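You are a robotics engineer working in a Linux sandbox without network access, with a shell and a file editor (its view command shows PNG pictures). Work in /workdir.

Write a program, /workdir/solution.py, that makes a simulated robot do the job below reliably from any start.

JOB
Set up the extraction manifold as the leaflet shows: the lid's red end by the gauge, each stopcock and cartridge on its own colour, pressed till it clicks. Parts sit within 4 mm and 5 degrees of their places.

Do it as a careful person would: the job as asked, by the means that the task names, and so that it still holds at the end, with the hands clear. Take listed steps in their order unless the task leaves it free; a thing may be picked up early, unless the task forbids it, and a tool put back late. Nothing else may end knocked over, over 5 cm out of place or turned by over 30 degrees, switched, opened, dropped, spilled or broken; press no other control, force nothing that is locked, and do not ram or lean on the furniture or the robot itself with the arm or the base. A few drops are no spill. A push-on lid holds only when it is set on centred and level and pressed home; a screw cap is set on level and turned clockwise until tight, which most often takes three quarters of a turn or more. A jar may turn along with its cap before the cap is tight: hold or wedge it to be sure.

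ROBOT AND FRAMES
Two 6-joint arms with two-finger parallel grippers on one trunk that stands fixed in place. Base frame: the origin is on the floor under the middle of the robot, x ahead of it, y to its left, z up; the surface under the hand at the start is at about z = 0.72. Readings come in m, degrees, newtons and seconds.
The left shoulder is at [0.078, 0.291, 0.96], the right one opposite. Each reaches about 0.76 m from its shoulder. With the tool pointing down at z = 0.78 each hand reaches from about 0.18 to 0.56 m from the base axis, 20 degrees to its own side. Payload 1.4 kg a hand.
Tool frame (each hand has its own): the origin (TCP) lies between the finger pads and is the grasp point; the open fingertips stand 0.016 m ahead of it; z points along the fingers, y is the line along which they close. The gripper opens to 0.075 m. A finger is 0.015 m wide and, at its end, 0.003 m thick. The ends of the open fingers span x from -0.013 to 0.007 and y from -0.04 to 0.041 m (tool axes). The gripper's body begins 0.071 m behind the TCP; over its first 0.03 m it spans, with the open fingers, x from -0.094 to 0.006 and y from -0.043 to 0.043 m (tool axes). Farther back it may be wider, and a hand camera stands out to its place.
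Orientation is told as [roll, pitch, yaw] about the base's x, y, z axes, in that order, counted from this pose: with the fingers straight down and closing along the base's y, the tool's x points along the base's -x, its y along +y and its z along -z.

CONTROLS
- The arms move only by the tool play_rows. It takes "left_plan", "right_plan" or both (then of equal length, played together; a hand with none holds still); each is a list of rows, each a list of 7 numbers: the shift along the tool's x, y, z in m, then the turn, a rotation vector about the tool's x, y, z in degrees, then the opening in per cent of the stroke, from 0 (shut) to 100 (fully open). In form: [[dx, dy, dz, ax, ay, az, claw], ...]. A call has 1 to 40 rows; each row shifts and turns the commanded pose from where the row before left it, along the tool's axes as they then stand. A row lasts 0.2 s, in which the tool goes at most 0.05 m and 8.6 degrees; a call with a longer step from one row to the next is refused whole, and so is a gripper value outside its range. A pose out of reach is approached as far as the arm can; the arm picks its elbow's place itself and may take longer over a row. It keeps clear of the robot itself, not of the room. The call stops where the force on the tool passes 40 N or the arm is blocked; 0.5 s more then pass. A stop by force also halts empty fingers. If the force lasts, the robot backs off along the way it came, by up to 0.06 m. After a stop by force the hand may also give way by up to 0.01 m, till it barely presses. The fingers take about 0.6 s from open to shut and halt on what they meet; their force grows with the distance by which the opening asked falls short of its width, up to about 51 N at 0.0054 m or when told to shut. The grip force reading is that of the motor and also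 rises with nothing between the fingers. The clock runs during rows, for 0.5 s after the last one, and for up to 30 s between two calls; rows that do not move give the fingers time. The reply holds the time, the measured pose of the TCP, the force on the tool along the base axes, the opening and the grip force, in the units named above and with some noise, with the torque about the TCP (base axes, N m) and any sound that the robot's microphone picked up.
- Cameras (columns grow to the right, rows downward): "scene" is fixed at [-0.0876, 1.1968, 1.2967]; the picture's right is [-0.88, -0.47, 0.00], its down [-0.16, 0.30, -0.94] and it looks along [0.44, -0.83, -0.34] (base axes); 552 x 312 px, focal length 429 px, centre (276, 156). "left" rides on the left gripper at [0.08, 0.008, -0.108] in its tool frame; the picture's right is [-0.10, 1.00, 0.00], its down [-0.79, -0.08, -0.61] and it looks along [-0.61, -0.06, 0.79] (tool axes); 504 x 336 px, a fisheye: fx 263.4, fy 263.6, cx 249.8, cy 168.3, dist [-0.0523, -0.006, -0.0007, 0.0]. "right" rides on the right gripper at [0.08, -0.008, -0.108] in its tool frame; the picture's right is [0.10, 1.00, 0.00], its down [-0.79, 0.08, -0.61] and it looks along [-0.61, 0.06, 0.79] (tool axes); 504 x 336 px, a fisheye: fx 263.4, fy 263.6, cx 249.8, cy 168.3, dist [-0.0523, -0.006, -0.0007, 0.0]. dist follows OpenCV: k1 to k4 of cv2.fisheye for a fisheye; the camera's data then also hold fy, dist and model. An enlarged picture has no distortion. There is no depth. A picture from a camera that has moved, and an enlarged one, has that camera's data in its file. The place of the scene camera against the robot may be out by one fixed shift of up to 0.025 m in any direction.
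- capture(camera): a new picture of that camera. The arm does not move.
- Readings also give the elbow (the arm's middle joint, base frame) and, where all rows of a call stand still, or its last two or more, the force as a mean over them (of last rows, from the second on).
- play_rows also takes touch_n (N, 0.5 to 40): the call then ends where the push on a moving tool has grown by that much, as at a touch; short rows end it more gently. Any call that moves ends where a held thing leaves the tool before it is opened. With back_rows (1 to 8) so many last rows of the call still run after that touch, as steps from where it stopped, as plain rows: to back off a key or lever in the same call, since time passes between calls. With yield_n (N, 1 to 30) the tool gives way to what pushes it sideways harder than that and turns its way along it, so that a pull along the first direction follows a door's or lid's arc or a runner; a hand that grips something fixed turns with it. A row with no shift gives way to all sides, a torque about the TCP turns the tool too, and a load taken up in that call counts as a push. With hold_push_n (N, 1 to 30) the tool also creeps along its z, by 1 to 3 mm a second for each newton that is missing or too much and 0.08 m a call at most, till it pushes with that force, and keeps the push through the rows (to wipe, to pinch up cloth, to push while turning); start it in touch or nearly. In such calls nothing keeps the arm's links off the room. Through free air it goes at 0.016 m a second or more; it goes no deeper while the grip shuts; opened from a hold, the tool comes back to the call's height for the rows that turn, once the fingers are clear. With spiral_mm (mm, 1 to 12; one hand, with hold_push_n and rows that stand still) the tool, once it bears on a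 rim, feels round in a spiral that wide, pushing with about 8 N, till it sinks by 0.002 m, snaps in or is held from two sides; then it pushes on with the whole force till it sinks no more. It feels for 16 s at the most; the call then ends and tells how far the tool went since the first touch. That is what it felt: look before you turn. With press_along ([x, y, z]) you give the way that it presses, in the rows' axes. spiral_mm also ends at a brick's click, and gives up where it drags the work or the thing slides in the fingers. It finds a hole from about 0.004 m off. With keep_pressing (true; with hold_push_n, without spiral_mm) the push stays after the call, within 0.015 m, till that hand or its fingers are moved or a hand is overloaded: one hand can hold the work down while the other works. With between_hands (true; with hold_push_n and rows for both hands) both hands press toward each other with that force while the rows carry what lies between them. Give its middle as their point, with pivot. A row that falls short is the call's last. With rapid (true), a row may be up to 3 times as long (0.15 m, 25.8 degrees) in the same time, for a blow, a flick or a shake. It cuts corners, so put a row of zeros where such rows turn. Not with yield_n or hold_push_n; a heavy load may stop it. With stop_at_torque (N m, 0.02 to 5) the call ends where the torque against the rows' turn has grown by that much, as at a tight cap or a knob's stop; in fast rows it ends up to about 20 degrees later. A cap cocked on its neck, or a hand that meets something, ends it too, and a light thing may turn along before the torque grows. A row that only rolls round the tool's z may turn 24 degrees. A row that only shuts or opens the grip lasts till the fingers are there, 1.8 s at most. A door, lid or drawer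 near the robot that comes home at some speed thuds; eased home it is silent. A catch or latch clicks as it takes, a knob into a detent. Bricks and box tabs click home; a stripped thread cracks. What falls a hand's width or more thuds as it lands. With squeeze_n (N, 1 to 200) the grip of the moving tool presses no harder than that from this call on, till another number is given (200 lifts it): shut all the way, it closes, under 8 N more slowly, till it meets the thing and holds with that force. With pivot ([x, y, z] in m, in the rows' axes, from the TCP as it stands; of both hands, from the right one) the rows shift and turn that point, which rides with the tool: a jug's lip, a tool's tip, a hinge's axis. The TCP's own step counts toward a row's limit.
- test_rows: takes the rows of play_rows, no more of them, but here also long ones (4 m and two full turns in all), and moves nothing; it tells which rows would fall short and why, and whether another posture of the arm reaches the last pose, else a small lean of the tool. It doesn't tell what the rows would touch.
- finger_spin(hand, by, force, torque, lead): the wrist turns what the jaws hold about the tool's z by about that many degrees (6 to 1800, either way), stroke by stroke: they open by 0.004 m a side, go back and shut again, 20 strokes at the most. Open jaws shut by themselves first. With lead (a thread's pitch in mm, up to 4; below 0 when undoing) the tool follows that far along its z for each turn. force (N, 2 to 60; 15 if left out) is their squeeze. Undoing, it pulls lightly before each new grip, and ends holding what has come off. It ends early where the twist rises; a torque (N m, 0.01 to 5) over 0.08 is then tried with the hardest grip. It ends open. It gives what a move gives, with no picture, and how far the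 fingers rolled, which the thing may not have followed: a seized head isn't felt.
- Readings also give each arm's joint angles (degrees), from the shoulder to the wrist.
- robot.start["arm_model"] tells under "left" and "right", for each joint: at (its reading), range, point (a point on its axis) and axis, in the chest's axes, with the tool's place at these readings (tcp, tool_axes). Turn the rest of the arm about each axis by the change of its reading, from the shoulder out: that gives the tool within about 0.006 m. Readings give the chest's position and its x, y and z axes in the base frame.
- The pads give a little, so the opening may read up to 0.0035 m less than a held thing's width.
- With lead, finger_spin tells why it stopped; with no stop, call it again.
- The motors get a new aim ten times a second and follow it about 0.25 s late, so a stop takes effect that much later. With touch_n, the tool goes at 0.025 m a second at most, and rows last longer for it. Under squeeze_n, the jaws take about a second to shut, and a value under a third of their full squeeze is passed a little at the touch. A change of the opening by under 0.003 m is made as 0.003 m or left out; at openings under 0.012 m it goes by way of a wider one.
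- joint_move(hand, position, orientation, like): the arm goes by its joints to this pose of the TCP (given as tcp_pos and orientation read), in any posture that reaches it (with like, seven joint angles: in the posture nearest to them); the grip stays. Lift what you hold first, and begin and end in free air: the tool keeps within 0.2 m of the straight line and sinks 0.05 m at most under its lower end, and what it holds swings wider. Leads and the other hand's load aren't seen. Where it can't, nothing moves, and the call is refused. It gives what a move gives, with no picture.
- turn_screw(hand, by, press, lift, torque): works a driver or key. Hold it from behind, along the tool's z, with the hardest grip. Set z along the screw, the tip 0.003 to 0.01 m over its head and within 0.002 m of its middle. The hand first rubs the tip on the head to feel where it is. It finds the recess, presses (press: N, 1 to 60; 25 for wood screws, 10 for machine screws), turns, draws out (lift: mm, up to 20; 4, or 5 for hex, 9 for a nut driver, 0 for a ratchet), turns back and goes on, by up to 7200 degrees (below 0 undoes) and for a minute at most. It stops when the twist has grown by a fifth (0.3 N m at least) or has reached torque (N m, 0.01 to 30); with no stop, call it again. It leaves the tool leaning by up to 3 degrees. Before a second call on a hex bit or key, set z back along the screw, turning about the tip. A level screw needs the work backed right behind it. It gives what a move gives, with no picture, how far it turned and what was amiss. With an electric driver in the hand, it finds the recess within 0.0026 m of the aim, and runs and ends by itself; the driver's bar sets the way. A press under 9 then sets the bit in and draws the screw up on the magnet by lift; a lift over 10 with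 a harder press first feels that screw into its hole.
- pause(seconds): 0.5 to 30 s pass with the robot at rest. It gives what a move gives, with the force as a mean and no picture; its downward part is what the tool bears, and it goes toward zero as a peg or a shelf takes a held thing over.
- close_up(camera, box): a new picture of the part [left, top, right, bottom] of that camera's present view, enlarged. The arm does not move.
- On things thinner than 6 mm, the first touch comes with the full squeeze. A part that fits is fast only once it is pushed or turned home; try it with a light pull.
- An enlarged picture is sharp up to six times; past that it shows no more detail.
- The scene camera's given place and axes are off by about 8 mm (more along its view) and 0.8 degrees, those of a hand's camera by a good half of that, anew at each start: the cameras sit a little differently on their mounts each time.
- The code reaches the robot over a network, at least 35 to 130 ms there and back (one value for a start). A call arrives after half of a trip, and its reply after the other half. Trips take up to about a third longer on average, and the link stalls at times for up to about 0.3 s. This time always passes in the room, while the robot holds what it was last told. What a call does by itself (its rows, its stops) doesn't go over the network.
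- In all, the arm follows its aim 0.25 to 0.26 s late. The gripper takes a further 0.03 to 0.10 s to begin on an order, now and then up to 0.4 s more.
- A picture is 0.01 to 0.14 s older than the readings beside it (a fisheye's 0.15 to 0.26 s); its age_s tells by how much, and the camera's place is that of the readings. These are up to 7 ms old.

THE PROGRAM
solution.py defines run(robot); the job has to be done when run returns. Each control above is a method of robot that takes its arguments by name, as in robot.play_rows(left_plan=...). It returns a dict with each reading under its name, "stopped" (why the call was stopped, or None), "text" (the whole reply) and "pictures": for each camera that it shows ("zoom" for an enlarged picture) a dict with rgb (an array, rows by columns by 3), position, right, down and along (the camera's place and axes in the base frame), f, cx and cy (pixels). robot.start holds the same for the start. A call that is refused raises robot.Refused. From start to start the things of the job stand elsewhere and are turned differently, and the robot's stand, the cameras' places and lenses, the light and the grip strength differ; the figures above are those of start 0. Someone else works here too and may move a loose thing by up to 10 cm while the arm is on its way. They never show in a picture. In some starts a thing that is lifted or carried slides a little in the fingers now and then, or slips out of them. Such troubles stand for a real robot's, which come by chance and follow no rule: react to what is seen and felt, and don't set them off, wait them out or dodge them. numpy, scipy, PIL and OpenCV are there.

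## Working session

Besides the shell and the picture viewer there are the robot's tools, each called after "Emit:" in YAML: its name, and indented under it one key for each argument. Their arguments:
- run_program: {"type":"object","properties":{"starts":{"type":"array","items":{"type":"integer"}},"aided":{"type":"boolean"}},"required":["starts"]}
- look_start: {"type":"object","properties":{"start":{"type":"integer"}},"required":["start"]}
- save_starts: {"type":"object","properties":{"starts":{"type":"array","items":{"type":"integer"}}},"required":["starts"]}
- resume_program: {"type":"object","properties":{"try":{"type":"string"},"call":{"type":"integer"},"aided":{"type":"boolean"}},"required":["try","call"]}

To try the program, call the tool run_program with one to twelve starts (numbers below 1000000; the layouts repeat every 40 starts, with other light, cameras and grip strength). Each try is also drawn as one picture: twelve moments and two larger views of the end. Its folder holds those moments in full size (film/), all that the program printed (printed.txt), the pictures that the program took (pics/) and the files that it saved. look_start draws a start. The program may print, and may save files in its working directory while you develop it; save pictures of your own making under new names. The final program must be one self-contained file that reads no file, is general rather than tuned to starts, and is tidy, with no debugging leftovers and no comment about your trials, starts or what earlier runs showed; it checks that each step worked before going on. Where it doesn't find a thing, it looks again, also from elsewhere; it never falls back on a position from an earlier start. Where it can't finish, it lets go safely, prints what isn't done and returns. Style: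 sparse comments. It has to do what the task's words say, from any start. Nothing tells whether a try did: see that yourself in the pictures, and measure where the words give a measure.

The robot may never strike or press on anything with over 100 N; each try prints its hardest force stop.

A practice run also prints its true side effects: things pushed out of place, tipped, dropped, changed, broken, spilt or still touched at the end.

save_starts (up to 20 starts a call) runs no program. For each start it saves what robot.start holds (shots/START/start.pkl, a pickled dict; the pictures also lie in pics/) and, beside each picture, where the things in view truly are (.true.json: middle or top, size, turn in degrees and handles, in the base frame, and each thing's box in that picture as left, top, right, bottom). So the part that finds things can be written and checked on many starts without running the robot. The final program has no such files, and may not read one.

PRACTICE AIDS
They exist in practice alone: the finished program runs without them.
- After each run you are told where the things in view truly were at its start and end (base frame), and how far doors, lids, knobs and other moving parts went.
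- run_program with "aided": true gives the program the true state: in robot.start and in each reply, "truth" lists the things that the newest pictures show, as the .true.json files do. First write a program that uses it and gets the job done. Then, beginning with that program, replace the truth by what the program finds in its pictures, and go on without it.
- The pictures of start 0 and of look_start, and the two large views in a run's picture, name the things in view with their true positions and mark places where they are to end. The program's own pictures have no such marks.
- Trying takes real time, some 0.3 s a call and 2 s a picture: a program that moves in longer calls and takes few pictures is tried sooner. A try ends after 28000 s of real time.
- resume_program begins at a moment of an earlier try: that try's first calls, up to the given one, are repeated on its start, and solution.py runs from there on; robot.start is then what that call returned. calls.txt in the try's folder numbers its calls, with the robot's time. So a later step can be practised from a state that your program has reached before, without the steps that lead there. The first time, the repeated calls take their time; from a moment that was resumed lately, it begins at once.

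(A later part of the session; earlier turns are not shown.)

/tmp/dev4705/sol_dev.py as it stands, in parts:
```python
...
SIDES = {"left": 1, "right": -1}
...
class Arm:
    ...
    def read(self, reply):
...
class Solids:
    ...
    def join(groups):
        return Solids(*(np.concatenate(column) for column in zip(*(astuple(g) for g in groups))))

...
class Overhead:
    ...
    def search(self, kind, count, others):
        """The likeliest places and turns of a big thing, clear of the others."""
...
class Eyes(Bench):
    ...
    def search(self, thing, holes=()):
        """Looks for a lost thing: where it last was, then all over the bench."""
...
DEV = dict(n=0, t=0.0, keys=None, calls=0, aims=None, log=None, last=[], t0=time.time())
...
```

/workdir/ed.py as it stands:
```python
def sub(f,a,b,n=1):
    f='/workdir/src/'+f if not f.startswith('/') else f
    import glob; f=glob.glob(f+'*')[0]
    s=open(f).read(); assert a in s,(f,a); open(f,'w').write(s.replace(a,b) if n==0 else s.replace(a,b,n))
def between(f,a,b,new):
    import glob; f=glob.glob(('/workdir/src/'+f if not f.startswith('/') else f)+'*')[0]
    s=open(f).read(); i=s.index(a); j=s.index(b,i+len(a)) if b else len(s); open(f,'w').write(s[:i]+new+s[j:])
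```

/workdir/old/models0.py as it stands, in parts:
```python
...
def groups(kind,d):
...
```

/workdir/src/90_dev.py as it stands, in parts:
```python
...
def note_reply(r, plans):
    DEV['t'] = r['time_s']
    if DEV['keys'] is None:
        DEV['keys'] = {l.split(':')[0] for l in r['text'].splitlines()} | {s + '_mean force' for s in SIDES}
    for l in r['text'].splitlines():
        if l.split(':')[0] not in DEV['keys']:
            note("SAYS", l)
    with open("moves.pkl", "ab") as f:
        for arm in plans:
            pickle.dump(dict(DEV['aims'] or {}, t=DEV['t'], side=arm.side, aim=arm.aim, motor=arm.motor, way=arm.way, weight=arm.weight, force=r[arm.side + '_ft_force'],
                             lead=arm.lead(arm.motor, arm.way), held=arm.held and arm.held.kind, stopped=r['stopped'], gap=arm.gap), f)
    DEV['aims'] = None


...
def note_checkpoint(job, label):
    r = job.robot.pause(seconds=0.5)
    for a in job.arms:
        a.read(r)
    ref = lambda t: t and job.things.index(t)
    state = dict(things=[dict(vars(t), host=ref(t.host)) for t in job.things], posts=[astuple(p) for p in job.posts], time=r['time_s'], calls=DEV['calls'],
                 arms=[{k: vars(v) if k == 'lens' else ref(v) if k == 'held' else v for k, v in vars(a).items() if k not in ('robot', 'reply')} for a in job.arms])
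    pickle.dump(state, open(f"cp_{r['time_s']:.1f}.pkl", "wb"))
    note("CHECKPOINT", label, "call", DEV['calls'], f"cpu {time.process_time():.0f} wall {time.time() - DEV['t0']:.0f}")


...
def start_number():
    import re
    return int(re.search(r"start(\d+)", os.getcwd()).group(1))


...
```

```bash
cd /workdir && cat > sm.py <<'EOF'
# one line a thing: python3 sm.py RUN [starts]
import sys,glob,re
run=sys.argv[1]
for d in sorted(glob.glob(f'/workdir/runs/{run}_start*'),key=lambda d:int(re.search(r'start(\d+)',d).group(1))):
    s=re.search(r'start(\d+)',d).group(1)
    if sys.argv[2:] and s not in sys.argv[2:]: continue
    out=[f'S{s}:']; pk=None; last=None
    try: L=open(d+'/log.txt').read().splitlines()
    except: print(s,'no log'); continue
    for l in L:
        m=re.match(r'\[(\d+)\] (\S+) ?(.*)',l)
        if not m:
            if 'Error' in l: out.append(' !!'+l[:80])
            continue
        t,k,r=m.groups(); w=r.split(); x=None
        if k=='==': x=' |'+''.join(a[0] for a in w)+'@'+t
        elif k=='leg': x=f" {w[0][0]}{float(w[3]):.0f}".replace('-0','0')
        elif k=='PECK': x='.'
        elif k=='tilting': x=','
        elif k=='shut': x='^'
        elif k=='SEATED': x='*'
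        elif k=='CHECKPOINT': x='OK' if w[0]!='survey' else ''
        elif k in('TROUBLE','STUCK'): x=' ['+re.sub(r'\[.*|the |\w+ (stopcock|cartridge) |vial |carrier |lid ','',r).strip()[:22]+']'
        elif k.startswith('fit') and w[0]=='search': x='?'
        elif k=='SAYS' and 'snap' not in r: x=' <'+r[:28]+'>'
        elif k=='cpu': x=f' END@{t} cpu{float(w[0]):.0f}'
        if x and not (x==last and len(x)>1): out.append(x)
        if x: last=x
    print(''.join(out)[:int(__import__('os').environ.get('W',900))])
EOF
python3 sm.py 013; grep -h CHECKPOINT runs/013_start0/log.txt
```

```text
S0: |c@41 l20^.*OK |v@97 l0^.*OK |v@144 l15^.*OK |l@184 r40^ l20^,,,,*OK |ys@263 r70^. <stops so far: 1> <stopped in row 4 (right hand> <stops so far: 2> <stopped in row 7 (right hand> <stops so far: 2>*OK |gs@321 l30 <stops so far: 2>^ [fingers did not close ] <stops so far: 2> l30 <stops so far: 2> l30 <stops so far: 2>^ <stops so far: 2>. <stops so far: 2>*OK |yc@389 l30 <stops so far: 2>^ <stops so far: 2>. <stops so far: 2> <heard: thud> <stops so far: 2> <stopped in row 2 (left hand)> [cartridge left fingers] <stops so far: 2>? <stops so far: 2>? <stops so far: 2>? <stops so far: 2>? <stops so far: 2>? <stops so far: 2>? <stops so far: 2>? <stops so far: 2> [is nowhere to be seen] <stops so far: 2>? <stops so far: 2>? <stops so far: 2>? <stops so far: 2>? <stops so far: 2>? <stops so far: 2>? <stops so far: 2>? <stops so far: 2> [is nowhere to be seen] <stops so far: 2>? <stops so 
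S2: |c@39 l10^.*OK |v@94 l15^.*OK |v@131 l15^.*OK |l@170 r40^ r50^,,,,,,,,*OK |ys@302 r70 <left hand out of reach, appr>^ [can't be set down with].. <stops so far: 1> <stopped in row 4 (right hand> <stops so far: 1>*OK |gs@376 r70 <right hand out of reach, app> <stops so far: 1> <right hand out of reach, app> <stops so far: 1> <right hand out of reach, app> <stops so far: 1> <right hand out of reach, app> <stops so far: 1>^ [fingers did not close ] <stops so far: 1> r80 <stops so far: 1> <right hand out of reach, app> <stops so far: 1> <right hand out of reach, app> <stops so far: 1> <right hand out of reach, app> <stops so far: 1>^ [fingers did not close ] <stops so far: 1> <right hand out of reach, app> <stops so far: 1> r70 <right hand out of reach, app> <stops so far: 1> <right hand out of reach, app> <stops so far: 1> <right hand out of reach, app> <stops so far: 1> <right hand out 
S3: |c@41 l20^.*OK |v@97 l15^.*OK |v@143 l30^.*OK |l@180 r50^ l0^,,,,*OK |ys@258 [can't be reached] |gs@258 [can't be reached] END@258 cpu24
S6: |c@41 l40 [is not where it was]? l40^ l40^............ [did not go in] l50^...*OK |v@322 l30^ [is not where it was]? [is not where it was]?.* l15^ [is not where it was]?.* [can't be reached] |v@477 [can't be reached] |l@477 [can't be reached] END@477 cpu42
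S7: |c@39 l10^..*OK |v@98 l0^.*OK |v@149 l0^.*OK |l@196 r40^ l0^,,,,* l0^,,,,* l0^,,,,*OK |ys@343 r55 l-42^. <stops so far: 1, the hardest> <stopped in row 23 (left hand> <stops so far: 2, the hardest> <stopped in row 10 (left hand> <stops so far: 2, the hardest> [stopcock rack is not w] <stops so far: 2, the hardest>? l15 <stops so far: 2, the hardest> [is not where it was] <stops so far: 2, the hardest>? r-50 <stops so far: 2, the hardest>^ <stops so far: 2, the hardest>. <stops so far: 2, the hardest>. <stops so far: 2, the hardest>. <stops so far: 2, the hardest> <the right forearm leant on s> <stops so far: 2, the hardest>. <stops so far: 2, the hardest> [stopcock rack is not w] <stops so far: 2, the hardest>? <stops so far: 2, the hardest> l70 <stops so far: 2, the hardest> l70 <stops so far: 2, the hardest>^ <stops so far: 2, the hardest> <left hand out of reach, appr> <stops so f
S10: |c@39 l10 [is not where it was]? l30^.*OK |v@108 l30^.*OK |v@148 l30^.*OK |l@180 l50^ <stops so far: 1> <stopped in row 7 (left hand)> <stops so far: 1> l0 <stops so far: 1>^ <stops so far: 1>, <stops so far: 1>, <stops so far: 1>, <stops so far: 1>, <stops so far: 1>*OK |ys@264 r90 <stops so far: 1>^ <stops so far: 1> [can't be set down with] <stops so far: 1>. <stops so far: 1> <stopped in row 14 (right han> [stopcock left fingers] <stops so far: 1> [no free way for arm] |gs@320 r80 <stops so far: 1>^ <stops so far: 1> l70 <stops so far: 1> l80 <stops so far: 1> r62 <stops so far: 1> l80 <stops so far: 1> [keeps moving] r62 <stops so far: 1> l80 <stops so far: 1> l70 <stops so far: 1>^ <stops so far: 1> [is not where it was] <stops so far: 1>? [can't be set down with] <stops so far: 1>. <stops so far: 1> <stops so far: 2> <stopped in row 4 (left hand)> <left hand out of reach, app
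[41] CHECKPOINT survey call 33 cpu 12 wall 113
[97] CHECKPOINT carrier call 65 cpu 14 wall 209
[144] CHECKPOINT vial call 97 cpu 17 wall 286
[184] CHECKPOINT vial call 128 cpu 20 wall 371
[263] CHECKPOINT lid call 175 cpu 23 wall 510
[321] CHECKPOINT yellow stopcock call 209 cpu 28 wall 605
[389] CHECKPOINT green stopcock call 257 cpu 32 wall 717
```

```bash
cd /workdir && sed -i "s/elif k=='SAYS' and 'snap' not in r:/elif k=='SAYS' and 'snap' not in r and 'so far' not in r:/" sm.py && python3 - <<'EOF'
from ed import *
sub('90',"| {s + '_mean force' for s in SIDES}","| {s + '_mean force' for s in SIDES} | {'stops so far'}")
sub('90',"    DEV['t'] = r['time_s']\n","    DEV['t'] = r['time_s']\n    if DEV['t'] > DEV.get('limit', 1e9):\n        raise TimeoutError('limit')\n")
EOF
W=600 python3 sm.py 013; cat > lg.sh <<'EOF'
#!/bin/bash
# lg.sh RUN START FROM TO [grep -v pattern]
awk -v a=$3 -v b=$4 '{t=substr($1,2,length($1)-2)+0; if(t>=a&&t<=b) print}' /workdir/runs/$1_start$2/log.txt | grep -v "so far\|${5:-nudge\|arrived}" | sed 's/  */ /g; s/\[ /[/g; s/ \]/]/g' | cut -c1-${W:-170}
EOF
chmod +x lg.sh; ./lg.sh 013 0 263 440
```

```text
S0: |c@41 l20^.*OK |v@97 l0^.*OK |v@144 l15^.*OK |l@184 r40^ l20^,,,,*OK |ys@263 r70^. <stopped in row 4 (right hand> <stopped in row 7 (right hand>*OK |gs@321 l30^ [fingers did not close ] l30^.*OK |yc@389 l30^. <heard: thud> <stopped in row 2 (left hand)> [cartridge left fingers]??????? [is nowhere to be seen]??????? [is nowhere to be seen]??????? [is nowhere to be seen]??????? [is nowhere to be seen]??????? [is nowhere to be seen]??????? [is nowhere to be seen]??????? [is nowhere to be seen]??????? [is nowhere to be seen]??????? [is nowhere to be seen]??????? [is nowhere to be seen]??????? 
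S2: |c@39 l10^.*OK |v@94 l15^.*OK |v@131 l15^.*OK |l@170 r40^ r50^,,,,,,,,*OK |ys@302 r70 <left hand out of reach, appr>^ [can't be set down with].. <stopped in row 4 (right hand>*OK |gs@376 r70 <right hand out of reach, app>^ [fingers did not close ] r80 <right hand out of reach, app>^ [fingers did not close ] <right hand out of reach, app> r70 <right hand out of reach, app>^ [fingers did not close ] l-60 <left hand out of reach, appr> r70 <right hand out of reach, app> r70 <right hand out of reach, app> [row 1 steps farther th] <right hand out of reach, app> r70 <right hand out of reach, app
S3: |c@41 l20^.*OK |v@97 l15^.*OK |v@143 l30^.*OK |l@180 r50^ l0^,,,,*OK |ys@258 [can't be reached] |gs@258 [can't be reached] END@258 cpu24
S6: |c@41 l40 [is not where it was]? l40^ l40^............ [did not go in] l50^...*OK |v@322 l30^ [is not where it was]? [is not where it was]?.* l15^ [is not where it was]?.* [can't be reached] |v@477 [can't be reached] |l@477 [can't be reached] END@477 cpu42
S7: |c@39 l10^..*OK |v@98 l0^.*OK |v@149 l0^.*OK |l@196 r40^ l0^,,,,* l0^,,,,* l0^,,,,*OK |ys@343 r55 l-42^. <stopped in row 23 (left hand> <stopped in row 10 (left hand> [stopcock rack is not w]? l15 [is not where it was]? r-50^... <the right forearm leant on s>. [stopcock rack is not w]? l70^ <left hand out of reach, appr> [stopcock rack is not w]? [can't be set down with] |gs@658 [can't be reached] END@658 cpu50
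S10: |c@39 l10 [is not where it was]? l30^.*OK |v@108 l30^.*OK |v@148 l30^.*OK |l@180 l50^ <stopped in row 7 (left hand)> l0^,,,,*OK |ys@264 r90^ [can't be set down with]. <stopped in row 14 (right han> [stopcock left fingers] [no free way for arm] |gs@320 r80^ l70 l80 r62 l80 [keeps moving] r62 l80 l70^ [is not where it was]? [can't be set down with]. <stopped in row 4 (left hand)> <left hand out of reach, appr> <stopped in row 6 (left hand)> <left hand out of reach, appr> <stopped in row 5 (left hand)> <left hand out of reach, appr> <stopped in row 6 (left hand)> [did not click] l80 [can't b
[263] fit27 sight lid q0.76 0.75/626 0.80/308 [0.6 -0.16 4.36] [1.04 -1. -0.76]
[263] fit27 sight tank q0.35 0.36/163 [0.06 0.72 -1.06] [0.08 -0.04 0.14]
[263] SEATED lid [0.78 -0.63 5.42] [0.94 -0.97 -0.9]
[263] CHECKPOINT lid call 175 cpu 23 wall 510
[263] == yellow stopcock
[263] leg right 13.34 tilt 70 [11.18 -6.46 39.38] w0.013 to lid [0.5 0.14 0.86]
[263] travel right 38 [-24.87 29.02 125.64 27.58 70.72 85.95]
[275] fit28 spot yellow stopcock q0.83 [3.95 -2.06 0.01] [-1.42 -2.83 -0.24]
[277] fit29 spot yellow stopcock q0.82 0.84/217 0.82/218 [-0.9 1.15 -0.24] [-0. 0.22 0.16]
[277] aimed 0 [0.55 0.55] [-0.12 -0.23 0.13]
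[280] aimed 2 [-0.08 -0.33] [0.04 0.11 -0.09]
[284] shut 0.0111 [0.84 0. -2.35] -0.117
[285] fit30 hold yellow stopcock q0.83 [0.83 3.32 2.54] [2.54 8.18 1.44]
[285] seat 12.25 lid -97.5 0
[285] travel left 11 [25. -22. 112. 75. 90. 0.]
[289] travel right 34 [39.12 42.21 88.07 -18.69 68.07 -6.39]
[296] watch left 0.3882
[296] travel left 7 [23.8 -15.05 114.26 44.25 95.8 -28.16]
[299] fit31 sight yellow stopcock q0.65 0.74/113 0.60/132 [-0.29 -0.39 -0.01] [-0.73 0.6 0.92]
[299] fit31 sight lid q0.68 0.65/741 0.73/463 [-1.09 0.77 -4.02] [0.45 0.26 -0.01]
[302] aimed 2 [0.1 -0.07] [1.21 -1.4 -0.11]
[302] fit32 sight yellow stopcock q0.68 0.76/110 0.64/138 [0.14 0.31 0.01] [0.13 0.03 -0.2]
[302] fit32 sight lid q0.64 0.66/759 0.62/519 [0.7 0.45 0.36] [0.03 -0.25 -0.15]
[304] aimed 1 [0.25 0.19] [1.28 -1.34 -0.19]
[306] dipped [0.07 -0.69 -2.32]
[307] PECK stopcock lid 0 [-0.37 -0.47 -7.8]
[308] press 7 [-2.21 0.3 -2.04]
[310] SAYS stopped in row 4 (right hand): the arm was blocked; the commanded pose is now the measured one
[310] press 14 [-1.94 1.79 0.46]
[314] SAYS heard: snap
[314] SAYS stopped in row 7 (right hand): the arm was blocked; the commanded pose is now the measured one
[314] press 20 [-3.16 1.78 0.07]
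[321] fit33 sight yellow stopcock q0.45 0.08/103 0.69/170 [-1.68 0.43 0.94] [-0.29 0.71 -0.34]
[321] fit33 sight lid q0.57 0.61/807 0.50/454 [1.45 7.21 0.33] [0.28 0.14 0.1]
[321] SEATED yellow stopcock [7.18 -2.54 0.66] [-0.49 -0.64 -0.44]
[321] CHECKPOINT yellow stopcock call 209 cpu 28 wall 605
[321] == green stopcock
[321] leg left 0.5962 tilt 30 [-10.5 -1.38 43.53] w0.013 to lid [0.54 0.15 0.86]
[321] travel right 15 [25. -22. 112. 75. 90. 0.]
[327] travel left 12 [49.98 42.63 85.36 26.55 73.73 -27.59]
[331] fit34 spot green stopcock q0.73 [0.39 -1.57 -1.71] [-0.06 -0.36 -1.31]
[333] fit35 spot green stopcock q0.76 0.76/208 0.79/209 [-0.61 0.19 -0.15] [0.32 0.08 0.91]
[336] aimed 3 [0.31 -0.09] [-0.07 0.75 0.]
[340] aimed 2 [2.83 1.68] [0.48 -0.16 -0.26]
[343] shut 0 [8.87 0. 4.55] 1.293
[343] TROUBLE the fingers did not close on the green stopcock [0.36 -0.1 0.75]
[346] leg left 0.5148 tilt 30 [-10.5 -1.38 43.53] w0.013 to lid [0.54 0.15 0.86]
[346] travel left 3 [49.55 42.63 85.07 27.12 73.71 -28.54]
[348] fit36 spot green stopcock q0.72 [-0.96 -2.61 -1.33] [-0.1 -0.05 -13.14]
[348] leg left 0.5214 tilt 30 [-10.59 0. 43.53] w0.013 to lid [0.54 0.15 0.86]
[348] travel left 5 [47.93 47.25 75.93 38.99 65.14 -50.52]
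[350] fit37 spot green stopcock q0.76 [-0.39 -2.09 -2.46] [-0.01 0.21 -0.48]
[352] fit38 spot green stopcock q0.78 0.79/192 0.80/197 [0.84 -0.23 0.66] [0.19 -0.17 1.]
[354] aimed 1 [0.95 0.37] [0.72 0.27 0.22]
[356] aimed 1 [1.02 0.25] [0.43 0.19 -0.43]
[359] shut 0.0118 [5.72 0. 3.48] 0.7638
[361] fit39 hold green stopcock q0.62 [-1.89 -1.83 0.4] [1.41 5.09 -1.11]
[361] seat 0.1466 lid 0 0
[361] travel left 21 [21.91 35.62 73.11 43.38 105.74 17.18]
[367] watch right 0.2783
[367] travel right 18 [26.48 23.01 82.69 36.2 62.38 -98.43]
[371] fit40 sight green stopcock q0.47 0.54/149 0.41/149 [0.33 0.08 -0.17] [-0.07 0.11 -0.66]
[371] fit40 sight lid q0.66 0.55/511 0.84/334 [-3.48 -4.49 -4.2] [-0.53 -0.05 0.11]
[377] aimed 5 [0.03 -0.08] [0.64 -0.96 -0.65]
[379] dipped [-1.17 -1.02 -3.3]
[380] PECK stopcock lid 0 [-1.28 -1.88 -8.35]
[382] press 7 [-1.88 -1.16 -0.22]
[383] press 14 [-3.87 -1.2 -3.22]
[385] SAYS heard: snap
[385] press 20 [-5.75 -1.35 -5.21]
[389] fit41 sight green stopcock q0.41 0.30/171 0.55/161 [-0.43 -1.21 0.58] [-0.17 0.05 1.27]
[389] fit41 sight lid q0.65 0.58/653 0.74/462 [-0.12 -1.23 0.34] [-0.11 -0.17 -0.11]
[389] SEATED green stopcock [-0.34 -0.02 0.15] [-0.05 0.22 1.38]
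[389] CHECKPOINT green stopcock call 257 cpu 32 wall 717
[389] == yellow cartridge
[389] leg left 0.9288 tilt 30 [0.95 7.23 78.53] w0.021 to yellow stopcock [0.5 0.14 0.89]
[389] travel right 17 [25. -22. 112. 75. 90. 0.]
[396] travel left 10 [35.94 36.54 89.68 24.91 90.15 2.12]
[399] fit42 spot yellow cartridge q0.89 [-0.31 -1.61 -0.96] [0.04 -0.29 0.]
[400] fit43 spot yellow cartridge q0.88 0.91/246 0.88/235 [1.06 0.17 0.47] [-0. -0.15 0.]
[402] aimed 1 [0.84 -0.36] [0.02 -0.1 0.05]
[405] aimed 2 [0.06 -0.2] [-0.1 0.23 -0.1]
[409] shut 0.0195 [3.13 0. 3.31] 0.6296
[411] fit44 hold yellow cartridge q0.81 [-1.47 -0.09 -0.32] [-1.65 0.84 -0.01]
[411] seat 0.09258 yellow stopcock 180 0
[411] travel left 11 [20.2 24.99 74.37 49.64 93.91 3.92]
[414] watch right 0.3212
[414] travel right 19 [20.06 32.93 101.88 -4.92 37.51 103.29]
[418] fit45 sight yellow cartridge q0.75 0.68/204 0.82/246 [-0.34 0.15 0.26] [-0.2 -0.16 -0.11]
[418] fit45 sight lid q0.68 0.73/122 0.67/348 [-2.87 -3.33 -4.73] [-0.01 0.33 0.1]
[422] aimed 3 [-0.73 -0.14] [1.07 -0.82 -0.07]
[424] dipped [0.2 -0.71 -1.2]
[426] PECK cartridge stopcock 0 [10.45 -5.38 -2.99]
[427] fit46 sight yellow cartridge q0.79 0.74/202 0.85/230 [-5.15 2.35 0.01] [3.97 8.97 -0.19]
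[427] fit46 sight lid q0.64 0.78/74 0.58/135 [-0.02 -0.06 -0.63] [0.26 0.8 -0.37]
[433] aimed 5 [-9.61 4.88] [-0.19 -2.57 0.7]
[433] fit47 sight yellow cartridge q0.73 0.71/207 0.76/230 [-4.39 2.2 0.84] [3.46 6.7 -0.31]
[433] fit47 sight lid q0.36 0.50/35 0.23/25 [2.28 -1.18 -3.77] [0.1 0.27 -0.91]
[436] SAYS heard: thud
[436] SAYS stopped in row 2 (left hand): the held thing left the tool; the commanded pose is now the measured one
[436] TROUBLE the cartridge left the fingers [0.5 0.14 0.91]
[437] watch left -1.556
[437] travel left 23 [-2.28 58.68 45.1 80.35 63.25 108.46]
```

```bash
cd /workdir; ls; wc -l src/*
```

```text
build.py
cache
dev.py
ed.py
exp
lay.py
lg.sh
mock.py
mont.py
old
pics
runs
shots
sm.py
solution.py
src
start0
t44.py
t45.py
t46.py
t47.py
t50.py
t51.py
v
   205 src/10_base.py
   271 src/20_arm.py
   220 src/30_view.py
   147 src/35_shapes.py
    48 src/36_models.py
   235 src/40_fit.py
   171 src/50_find.py
   168 src/60_space.py
   143 src/62_grips.py
    82 src/64_routes.py
   128 src/70_bench.py
   211 src/72_eyes.py
   223 src/75_hands.py
   106 src/80_job.py
   134 src/90_dev.py
  2492 total
```

```bash
cd /workdir; cat src/10_base.py src/20_arm.py
```

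```text
"""Sets up the extraction manifold: carrier, vials, lid, stopcocks, cartridges."""
import math
import os
from copy import copy
from dataclasses import dataclass, field, replace
from functools import cache, cached_property
from itertools import combinations, product

os.environ.setdefault("OPENBLAS_NUM_THREADS", "1")

import cv2
import numpy as np

cv2.setNumThreads(1)

DEG = math.pi / 180
EX, EY, EZ = np.eye(3)
TABLE = 0.72
SIDES = {"left": 1, "right": -1}


class Failed(Exception):
    """A step did not work out."""


# ---------------------------------------------------------------- geometry

def norm(v):
    return np.sqrt((np.asarray(v) ** 2).sum(-1))


def unit(v):
    return np.asarray(v) / (norm(v)[..., None] + 1e-12)


def cross(a, b):
    a, b = np.asarray(a), np.asarray(b)
    return np.stack([a[..., 1] * b[..., 2] - a[..., 2] * b[..., 1],
                     a[..., 2] * b[..., 0] - a[..., 0] * b[..., 2],
                     a[..., 0] * b[..., 1] - a[..., 1] * b[..., 0]], -1)


def skew(v):
    return cross(np.eye(3), np.asarray(v)[..., None, :])


def wrap(angle):
    return (angle + math.pi) % (2 * math.pi) - math.pi


def turn(axis, angle):
    """Rotation about axis 0, 1 or 2; the angle may be an array."""
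    i, j = (axis + 1) % 3, (axis + 2) % 3
    R = np.zeros(np.shape(angle) + (3, 3))
    R[..., axis, axis] = 1
    R[..., i, i] = R[..., j, j] = np.cos(angle)
    R[..., j, i] = np.sin(angle)
    R[..., i, j] = -R[..., j, i]
    return R


def rot(vector):
    K, angle = skew(vector), norm(vector)[..., None, None] / math.pi
    return np.eye(3) + np.sinc(angle) * K + np.sinc(angle / 2) ** 2 / 2 * K @ K


def rotvec(R):
    v = np.array([R[2, 1] - R[1, 2], R[0, 2] - R[2, 0], R[1, 0] - R[0, 1]]) / 2
    sine, cosine = norm(v), (np.trace(R) - 1) / 2
    if sine < 1e-4 and cosine < 0:
        return cv2.Rodrigues(np.ascontiguousarray(R))[0].ravel()
    return v * (math.atan2(sine, cosine) / (sine + 1e-15))


def pose(R=None, p=(0, 0, 0)):
    R, p = np.eye(3) if R is None else R, np.asarray(p, float)
    T = np.zeros(np.broadcast_shapes(R.shape[:-2], p.shape[:-1]) + (4, 4))
    T[..., :3, :3], T[..., :3, 3], T[..., 3, 3] = R, p, 1
    return T


def flat(x, y, z, yaw):
    return pose(turn(2, yaw), (x, y, z))


def inv(T):
    R = np.swapaxes(T[..., :3, :3], -1, -2)
    return pose(R, -(R @ T[..., :3, 3:])[..., 0])


def apply(T, points):
    return np.asarray(points) @ T[:3, :3].T + T[:3, 3]


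def shifted(T, shift):
    return pose(T[..., :3, :3], T[..., :3, 3] + shift)


def turned(T, vector, about):
    R = rot(vector)
    return pose(R @ T[:3, :3], about + R @ (T[:3, 3] - about))


def motion(twist, about):
    """The rigid motion with this shift of a point and this turn round it."""
    R = rot(twist[..., 3:])
    return pose(R, about + twist[..., :3] - R @ about)


def twist_of(change, about):
    return np.r_[apply(change, about) - about, rotvec(change[:3, :3])]


def yaw_of(T):
    return math.atan2(T[1, 0], T[0, 0])


def heading(angle):
    return np.array([math.cos(angle), math.sin(angle), 0.0])


def frame_along(z, x_hint):
    z = unit(z)
    x = unit(x_hint - z * (z @ x_hint))
    return np.stack([x, cross(z, x), z], 1)


# -------------------------------------------------------------- kinematics

DOWN = np.diag([-1.0, 1.0, -1.0])
WRIST_TO_TCP = np.array([0.044, 0.0, 0.16626])
UPPER_ARM, FOREARM, WRIST_LINK = 0.26412, (-0.0601, 0.24503), 0.07422
LOW = np.array([-148, -88, 2, -88, 2, -118]) * DEG
HIGH = np.array([173, 118, 175, 88, 178, 118]) * DEG
STIFFNESS = np.array([80, 80, 80, 10, 10, 10.0])
# A finger's outline in the tool's x and z, with its thickness there.
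FINGER = [(0.0055, 0.016, 0.002), (-0.009, 0.016, 0.002), (0.006, -0.012, 0.0065), (-0.032, -0.012, 0.0065),
          (0.006, -0.052, 0.022), (-0.064, -0.052, 0.022)]
LINK_MASS = np.array([1.4, 1.0, 0.45, 0.4, 0.7])


def shoulder(side):
    return np.array([0.06, 0.3 * SIDES[side], 0.96])


def chain(side, q):
    """Joint origins, joint axes and tool pose; q may be a stack of postures."""
    s, q = SIDES[side], np.asarray(q)
    R1 = turn(2, -s * q[..., 0])
    R2, R3, R4 = (R1 @ turn(1, q[..., 1:k].sum(-1)) for k in (2, 3, 4))
    R6 = R4 @ turn(0, -s * (q[..., 4] - math.pi / 2)) @ turn(2, -s * q[..., 5])
    p1 = shoulder(side) + 0 * R1[..., 0]
    p2 = p1 + 0.0199 * R1[..., 0]
    p3 = p2 + UPPER_ARM * R2[..., 2]
    p4 = p3 + FOREARM[0] * R3[..., 0] + FOREARM[1] * R3[..., 2]
    p5 = p4 + WRIST_LINK * R4[..., 2]
    origins = np.stack([p1, p2, p3, p4, p5, p5], -2)
    axes = np.stack([-s * R1[..., 2], R1[..., 1], R1[..., 1], R1[..., 1],
                     -s * R4[..., 0], -s * R6[..., 2]], -2)
    return origins, axes, pose(R6, p5 + R6 @ WRIST_TO_TCP)


def fk(side, q):
    return chain(side, q)[2]


def ik(side, T):
    """Joint angles for tool poses, and their slack (rad) to limits and singular postures."""
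    s, R = SIDES[side], T[..., :3, :3]
    w = T[..., :3, 3] - R @ WRIST_TO_TCP - shoulder(side)
    azimuth = np.arctan2(w[..., 1], w[..., 0])
    L = turn(2, -azimuth) @ R
    lean = -np.arcsin(np.clip(L[..., 1, 2], -1, 1))
    pitch = np.arctan2(L[..., 0, 2], L[..., 2, 2]) % (2 * math.pi)
    M = turn(0, -lean) @ turn(1, -pitch) @ L
    r = np.hypot(w[..., 0], w[..., 1]) - 0.0199 - WRIST_LINK * np.sin(pitch)
    z = w[..., 2] - WRIST_LINK * np.cos(pitch)
    fore = math.hypot(*FOREARM)
    c = (r * r + z * z - UPPER_ARM ** 2 - fore ** 2) / (2 * UPPER_ARM * fore)
    bend = np.arccos(np.clip(c, -1, 1))
    q2 = np.arctan2(r, z) - np.arctan2(fore * np.sin(bend), UPPER_ARM + fore * np.cos(bend))
    q3 = bend + math.atan2(-FOREARM[0], FOREARM[1])
    q = np.stack([-s * azimuth, q2, q3, pitch - q2 - q3, math.pi / 2 - s * lean,
                  -s * np.arctan2(M[..., 1, 0], M[..., 0, 0])], -1)
    slack = np.minimum(np.minimum(q - LOW, HIGH - q).min(-1), 72 * DEG - abs(lean))
    return q, np.minimum(slack, (bend - 12 * DEG) / 2 - np.maximum(c - 1, 0))


def jacobian(side, q, point=(0, 0, 0)):
    """Rows: velocity of a point given in the tool frame, then angular velocity."""
    origins, axes, T = chain(side, q)
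    point = T[..., :3, 3] + T[..., :3, :3] @ point
    return np.swapaxes(np.concatenate([cross(axes, point[..., None, :] - origins), axes], -1), -1, -2)


def gravity_torque(side, q):
    origins, axes, T = chain(side, q)
    wrist, ahead = origins[..., 4, :], T[..., :3, 2]
    centres = np.stack([(origins[..., k, :] + origins[..., k + 1, :]) / 2 for k in (1, 2, 3)]
                       + [wrist + 0.02 * ahead, wrist + 0.075 * ahead + 0.005 * T[..., :3, 0]], -2)
    borne = LINK_MASS * (np.arange(1, 6) >= np.arange(6)[:, None])
    lever = borne @ centres - borne.sum(1)[:, None] * origins
    return (cross(lever, -9.81 * EZ) * axes).sum(-1)


# ------------------------------------------------------------------ the arms

SAG = np.array([0, 0.05, 0.07, 0.2, 0.3, 0]) * DEG
LASH = np.array([0.12, 0.05, 0.03, 0.07, 0.1, 0.16]) * DEG
LOADED_LASH = np.array([0, 0.04, 0.0, 0.13, 0.08, 0.07]) * DEG
DRAG = np.array([0.3, 0.3, 0.4, 0.55, 0.72, 0.52]) * DEG
DRAG_PER_NM = np.array([0, 0.11, 0.11, 0.45, 0.3, 0]) * DEG
# How far a nudge of each joint tends to go wrong: going on, and turning back.
SCATTER = np.array([[0.06, 0.2, 0.2, 0.06, 0.06, 0.07], [0.2, 0.35, 0.35, 0.14, 0.14, 0.15]]) * DEG
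NUDGES = [list(joints) for count in range(1, 6) for joints in combinations((0, 2, 3, 4, 5), count)]
STROKE = 0.075
LEAN = turned(np.eye(4), (0, -1.1 * DEG, 0), np.array([0.28, 0, TABLE]))


def read_pose(reply, side):
    roll, pitch, yaw = np.array(reply[side + "_orientation"]) * DEG
    return pose(turn(2, yaw) @ turn(1, pitch) @ turn(0, roll) @ DOWN, reply[side + "_tcp_pos"])


class Arm:
    """One soft arm. Callers deal in true poses; offsets, sag and friction are made up for here."""

    def __init__(self, robot, side):
        self.robot, self.side = robot, side
        self.offset, self.base, self.bias = np.zeros(6), LEAN, np.zeros(3)
        self.claw, self.way = 100.0, np.zeros(6)
        self.held, self.grasp, self.width, self.weight, self.clicked = None, np.eye(4), 0.0, 0.0, False
        # Lag of each joint behind its command: (drag + drag per N m * load) * way + bias.
        self.lag = np.stack([DRAG, DRAG_PER_NM, np.zeros(6)], 1)
        self.lag_cov = np.array([np.diag([0.25 * DEG, 0.3 * k + 1e-6, 0.3 * DEG]) ** 2 for k in DRAG_PER_NM])
        self.read(robot.start)
        self.resync()
        picture = robot.start["pictures"][side]
        self.mount = inv(read_pose(robot.start, side)) @ picture_pose(picture)
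        self.lens, self.cast = Lens(picture), np.ones(3, np.float32)

    # -- where it is

    def read(self, reply):
        self.reply, side = reply, self.side
        q = np.array(reply[side + "_joint angles"])[[0, 1, 3, 4, 5, 6]] * DEG
        J = jacobian(side, q)[:3]
        miss = np.array(reply[side + "_tcp_pos"]) - fk(side, q)[:3, 3]
        self.motor = q + J.T @ np.linalg.solve(J @ J.T + 0.05 * np.eye(3), miss)
        self.gap = reply[side + "_finger_gap"]
        self.clicked |= "snap" in reply["text"] or "click" in reply["text"]
        self.correct(0)

    def correct(self, shift):
        """Takes note that hereabouts the tool is off by this much."""
        self.base, self.bias = shifted(self.base, shift), self.bias + shift
        if self.held:
            self.held.pose = self.tool @ inv(self.grasp)

    def resync(self):
        self.aim = self.motor.copy()
        self.aim_pose = fk(self.side, self.aim)

    def wind(self, q, way):
        """How far the links stand from the motors."""
        torque = gravity_torque(self.side, q)
        return self.offset + SAG * torque + LOADED_LASH * np.tanh(torque / 0.05) - LASH * way

    @property
    def q(self):
        return self.motor + self.wind(self.motor, self.way)

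    @property
    def tool(self):
        return self.fk(self.q)

    def fk(self, q):
        return self.base @ fk(self.side, q)

    def ik(self, T):
        return ik(self.side, inv(self.base) @ T)

    def jacobian(self, q, point):
        return np.kron(np.eye(2), self.base[:3, :3]) @ jacobian(self.side, q, point)

    # -- what it holds

    def hold(self, thing, place):
        self.held, thing.pose, self.grasp = thing, place, inv(place) @ self.tool

    @property
    def tip(self):
        """The held thing's lower end in the tool frame."""
        return inv(self.grasp)[:3, 3]

    @property
    def emptied(self):
        return self.claw == 0 and self.gap < self.width - 0.005

    def tool_for(self, station, height):
        return shifted(station.pose, height * EZ) @ self.grasp

    def set_gap(self, gap):
        self.claw = float(np.clip(100 * gap / STROKE, 0, 100))

    def grip(self, gap, rows):
        self.set_gap(gap)
        self.send([self.aim] * rows)

    # -- friction

    def _lag_terms(self, q, way):
        load = abs(gravity_torque(self.side, q))
        return np.stack([way, way * load, np.ones_like(load)], -1)

    def lead(self, q, way):
        """How far the command must lie beyond the motors to move them this way."""
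        borne = self.weight * self.jacobian(q, self.tip)[..., 2, :] / STIFFNESS if self.weight else 0
        return (self._lag_terms(q, way) * self.lag).sum(-1) + borne

    def command(self, q, way):
        return q - self.wind(q, way) + self.lead(q, way)

    @property
    def stray(self):
        """How the present lag differs from the expected one."""
        return self.aim - self.motor - self.lead(self.motor, self.way)

    def learn(self, before):
        moved = (self.motor - before) * self.way > 0.3 * DEG
        terms, miss = self._lag_terms(self.motor, self.way), self.stray
        for j in np.flatnonzero(moved & (abs(miss) < 1.2 * DEG) & (not self.weight)):
            self.lag_cov[j][2, 2] += (0.03 * DEG) ** 2
            spread = self.lag_cov[j] @ terms[j]
            gain = spread / (terms[j] @ spread + (0.2 * DEG) ** 2)
            self.lag[j] += gain * miss[j]
            self.lag_cov[j] -= np.outer(gain, spread)

    def aims_for(self, path):
        """Commands that make the links follow these joint angles; joints that needn't move are eased."""
        path, ways = np.array(path), []
        here, way = self.q, self.way.copy()
        for k, q in enumerate(path):
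            soon = path[min(k + 2, len(path) - 1)] - here
            way = np.where(abs(soon) > 0.1 * DEG, np.sign(soon), way)
            here = np.where((q - here) * way > 0, q, here)
            ways.append(way)
        still = (abs(path - self.q) <= 0.1 * DEG).all(0)
        eased = (self.aim + self.motor + self.lead(self.motor, 0 * way)) / 2
        self.way = way
        return np.where(still, eased, self.command(path, np.array(ways)))

    # -- moving

    def rows(self, aims):
        """Rows of play_rows that lead through these commanded joint angles."""
        rows = []
        for aim in aims:
            aim = np.clip(aim, LOW + [0, 0, 14 * DEG, 0, 0, 0], HIGH)
            step = inv(self.aim_pose) @ fk(self.side, aim)
            parts = int(max(norm(step[:3, 3]) / 0.046, norm(rotvec(step[:3, :3])) / (8 * DEG))) + 1
            for k in range(1, parts + 1):
                T = fk(self.side, self.aim + (aim - self.aim) * k / parts)
                step = inv(self.aim_pose) @ T
                rows.append([*step[:3, 3].tolist(), *(rotvec(step[:3, :3]) / DEG).tolist(), self.claw])
                self.aim_pose = T
            self.aim = aim
        return rows

    def send(self, aims):
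        note_aims(self, aims)
        return play({self: self.rows(aims)})

    def follow(self, path, free=True):
        before = self.motor
        stopped = self.send(self.aims_for([*path, path[-1]]))
        if free and not stopped:
            self.learn(before)
        return stopped

    def joint_path(self, goal, start, pace):
        T = fk(self.side, np.linspace(start, goal, 9))
        steps = inv(T[:-1]) @ T[1:]
        need = max(norm(steps[:, :3, 3]).max() / 0.04, max(norm(rotvec(s[:3, :3])) for s in steps) / (7 * DEG))
        return list(np.linspace(start, goal, int(8 * need / pace) + 2)[1:])

    def glide(self, goal, step=0.01, free=True):
        """Moves the tool along a straight line."""
        start = self.tool
        twist = twist_of(goal @ inv(start), start[:3, 3])
        count = int(max(norm(twist[:3]) / step, norm(twist[3:]) / (4 * DEG))) + 1
        poses = motion(np.linspace(0, 1, count + 1)[1:, None] * twist, start[:3, 3]) @ start
        return self.follow(self.ik(poses)[0], free)

    def rise(self, height, step=0.008, free=False):
        return self.glide(shifted(self.tool, height * EZ), step, free)

    def swung(self, q, point, height):
        """The posture in which the shoulder alone has brought a point of the tool to this height."""
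        q = q.copy()
        for _ in range(3):
            q[1] += (height - apply(self.fk(q), point)[2]) / self.jacobian(q, point)[2, 1]
        return q

    def above(self, goal, point, height):
        return self.swung(self.ik(goal)[0], point, apply(goal, point)[2] + height)

    def dip(self, point, height):
        """Moves the shoulder alone, so that the tool keeps to a known arc however the joint sticks."""
        count = int(abs(apply(self.tool, point)[2] - height) / 0.005) + 1
        return self.follow(np.linspace(self.q, self.swung(self.q, point, height), count + 1)[1:], False)

    def take_aim(self, goal, point, within, turn_within, tries=5):
        """Nudges as few joints as will do, till a dip would bring a point of the tool to its place in the goal.

        Returns how far the point has been moved."""
        start = apply(self.tool, point)
        scale = np.r_[within, within, 0.006, np.ones(3) * turn_within]
        for tried in range(tries + 1):
            q = self.swung(self.q, point, apply(goal, point)[2])
            T, J = self.fk(q), self.jacobian(q, point)
            miss = twist_of(goal @ inv(T), apply(T, point)) / scale
            effect = (J - np.outer(J[:, 1] * (1, 1, 0, 1, 1, 1), J[2] / J[2, 1])) / scale[:, None]
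            least, change = miss @ miss, np.zeros(6)
            if tried == tries or norm(miss[:2]) < 1 and norm(miss[3:]) < 1.5:
                break
            for joints in NUDGES:
                step = np.zeros(6)
                step[joints] = np.linalg.lstsq(effect[:, joints], miss, rcond=None)[0]
                scatter = np.where(step * self.way > 0, *SCATTER) * (step != 0) * norm(effect.T)
                cost = norm(effect @ step - miss) ** 2 + scatter @ scatter * (0.3 if tried < 2 else 1)
                if cost < least and abs(step).max() < 12 * DEG:
                    least, change = cost, step
            if not change.any():
                break
            note_nudge(self, miss * scale, change)
            self.nudge(change)
        note("aimed", tried, 1000 * (miss * scale)[:2], (miss * scale)[3:] / DEG)
        return norm(apply(self.tool, point) - start)

    def nudge(self, change):
        way = np.where(change == 0, self.way, np.sign(change))
        spare = np.where(way == self.way, np.clip(self.stray * way, -0.1 * DEG, 0.5 * DEG), 0) * way
        aim = np.where(change == 0, self.aim, self.command(self.q + change, way) + spare)
        self.way = way
        self.send([aim] * 2)

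    def press(self, goal, push, at, rows=3):
        """Makes for a pose, with a push at a point of the tool that grows over the rows."""
        q = self.ik(goal)[0]
        self.way = np.where(abs(q - self.q) > 0.1 * DEG, np.sign(q - self.q), self.way)
        aim = self.command(q, self.way) + push @ self.jacobian(q, at)[:3] / STIFFNESS
        return self.send([*np.linspace(self.aim, aim, rows + 1)[1:], aim])


def play(plans):
    """Plays the rows of one or both arms; tells why they were stopped, if they were."""
    length = max(len(rows) for rows in plans.values())
    for first in range(0, length, 40):
        count = min(40, length - first)
        named = {arm.side + "_plan": (rows[first:] + [[0] * 6 + [arm.claw]] * count)[:count]
                 for arm, rows in plans.items()}
        reply = next(iter(plans)).robot.play_rows(**named)
        for arm in plans:
            arm.read(reply)
            if reply["stopped"]:
                arm.resync()
        note_reply(reply, plans)
        for arm in plans:
            if arm.held and reply["stopped"] and not arm.emptied:
                arm.read(arm.robot.pause(seconds=1))
            if arm.held and arm.emptied:
                raise Failed(f"the {arm.held.kind} left the fingers")
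        if reply["stopped"]:
            return reply["stopped"]
    return None
```

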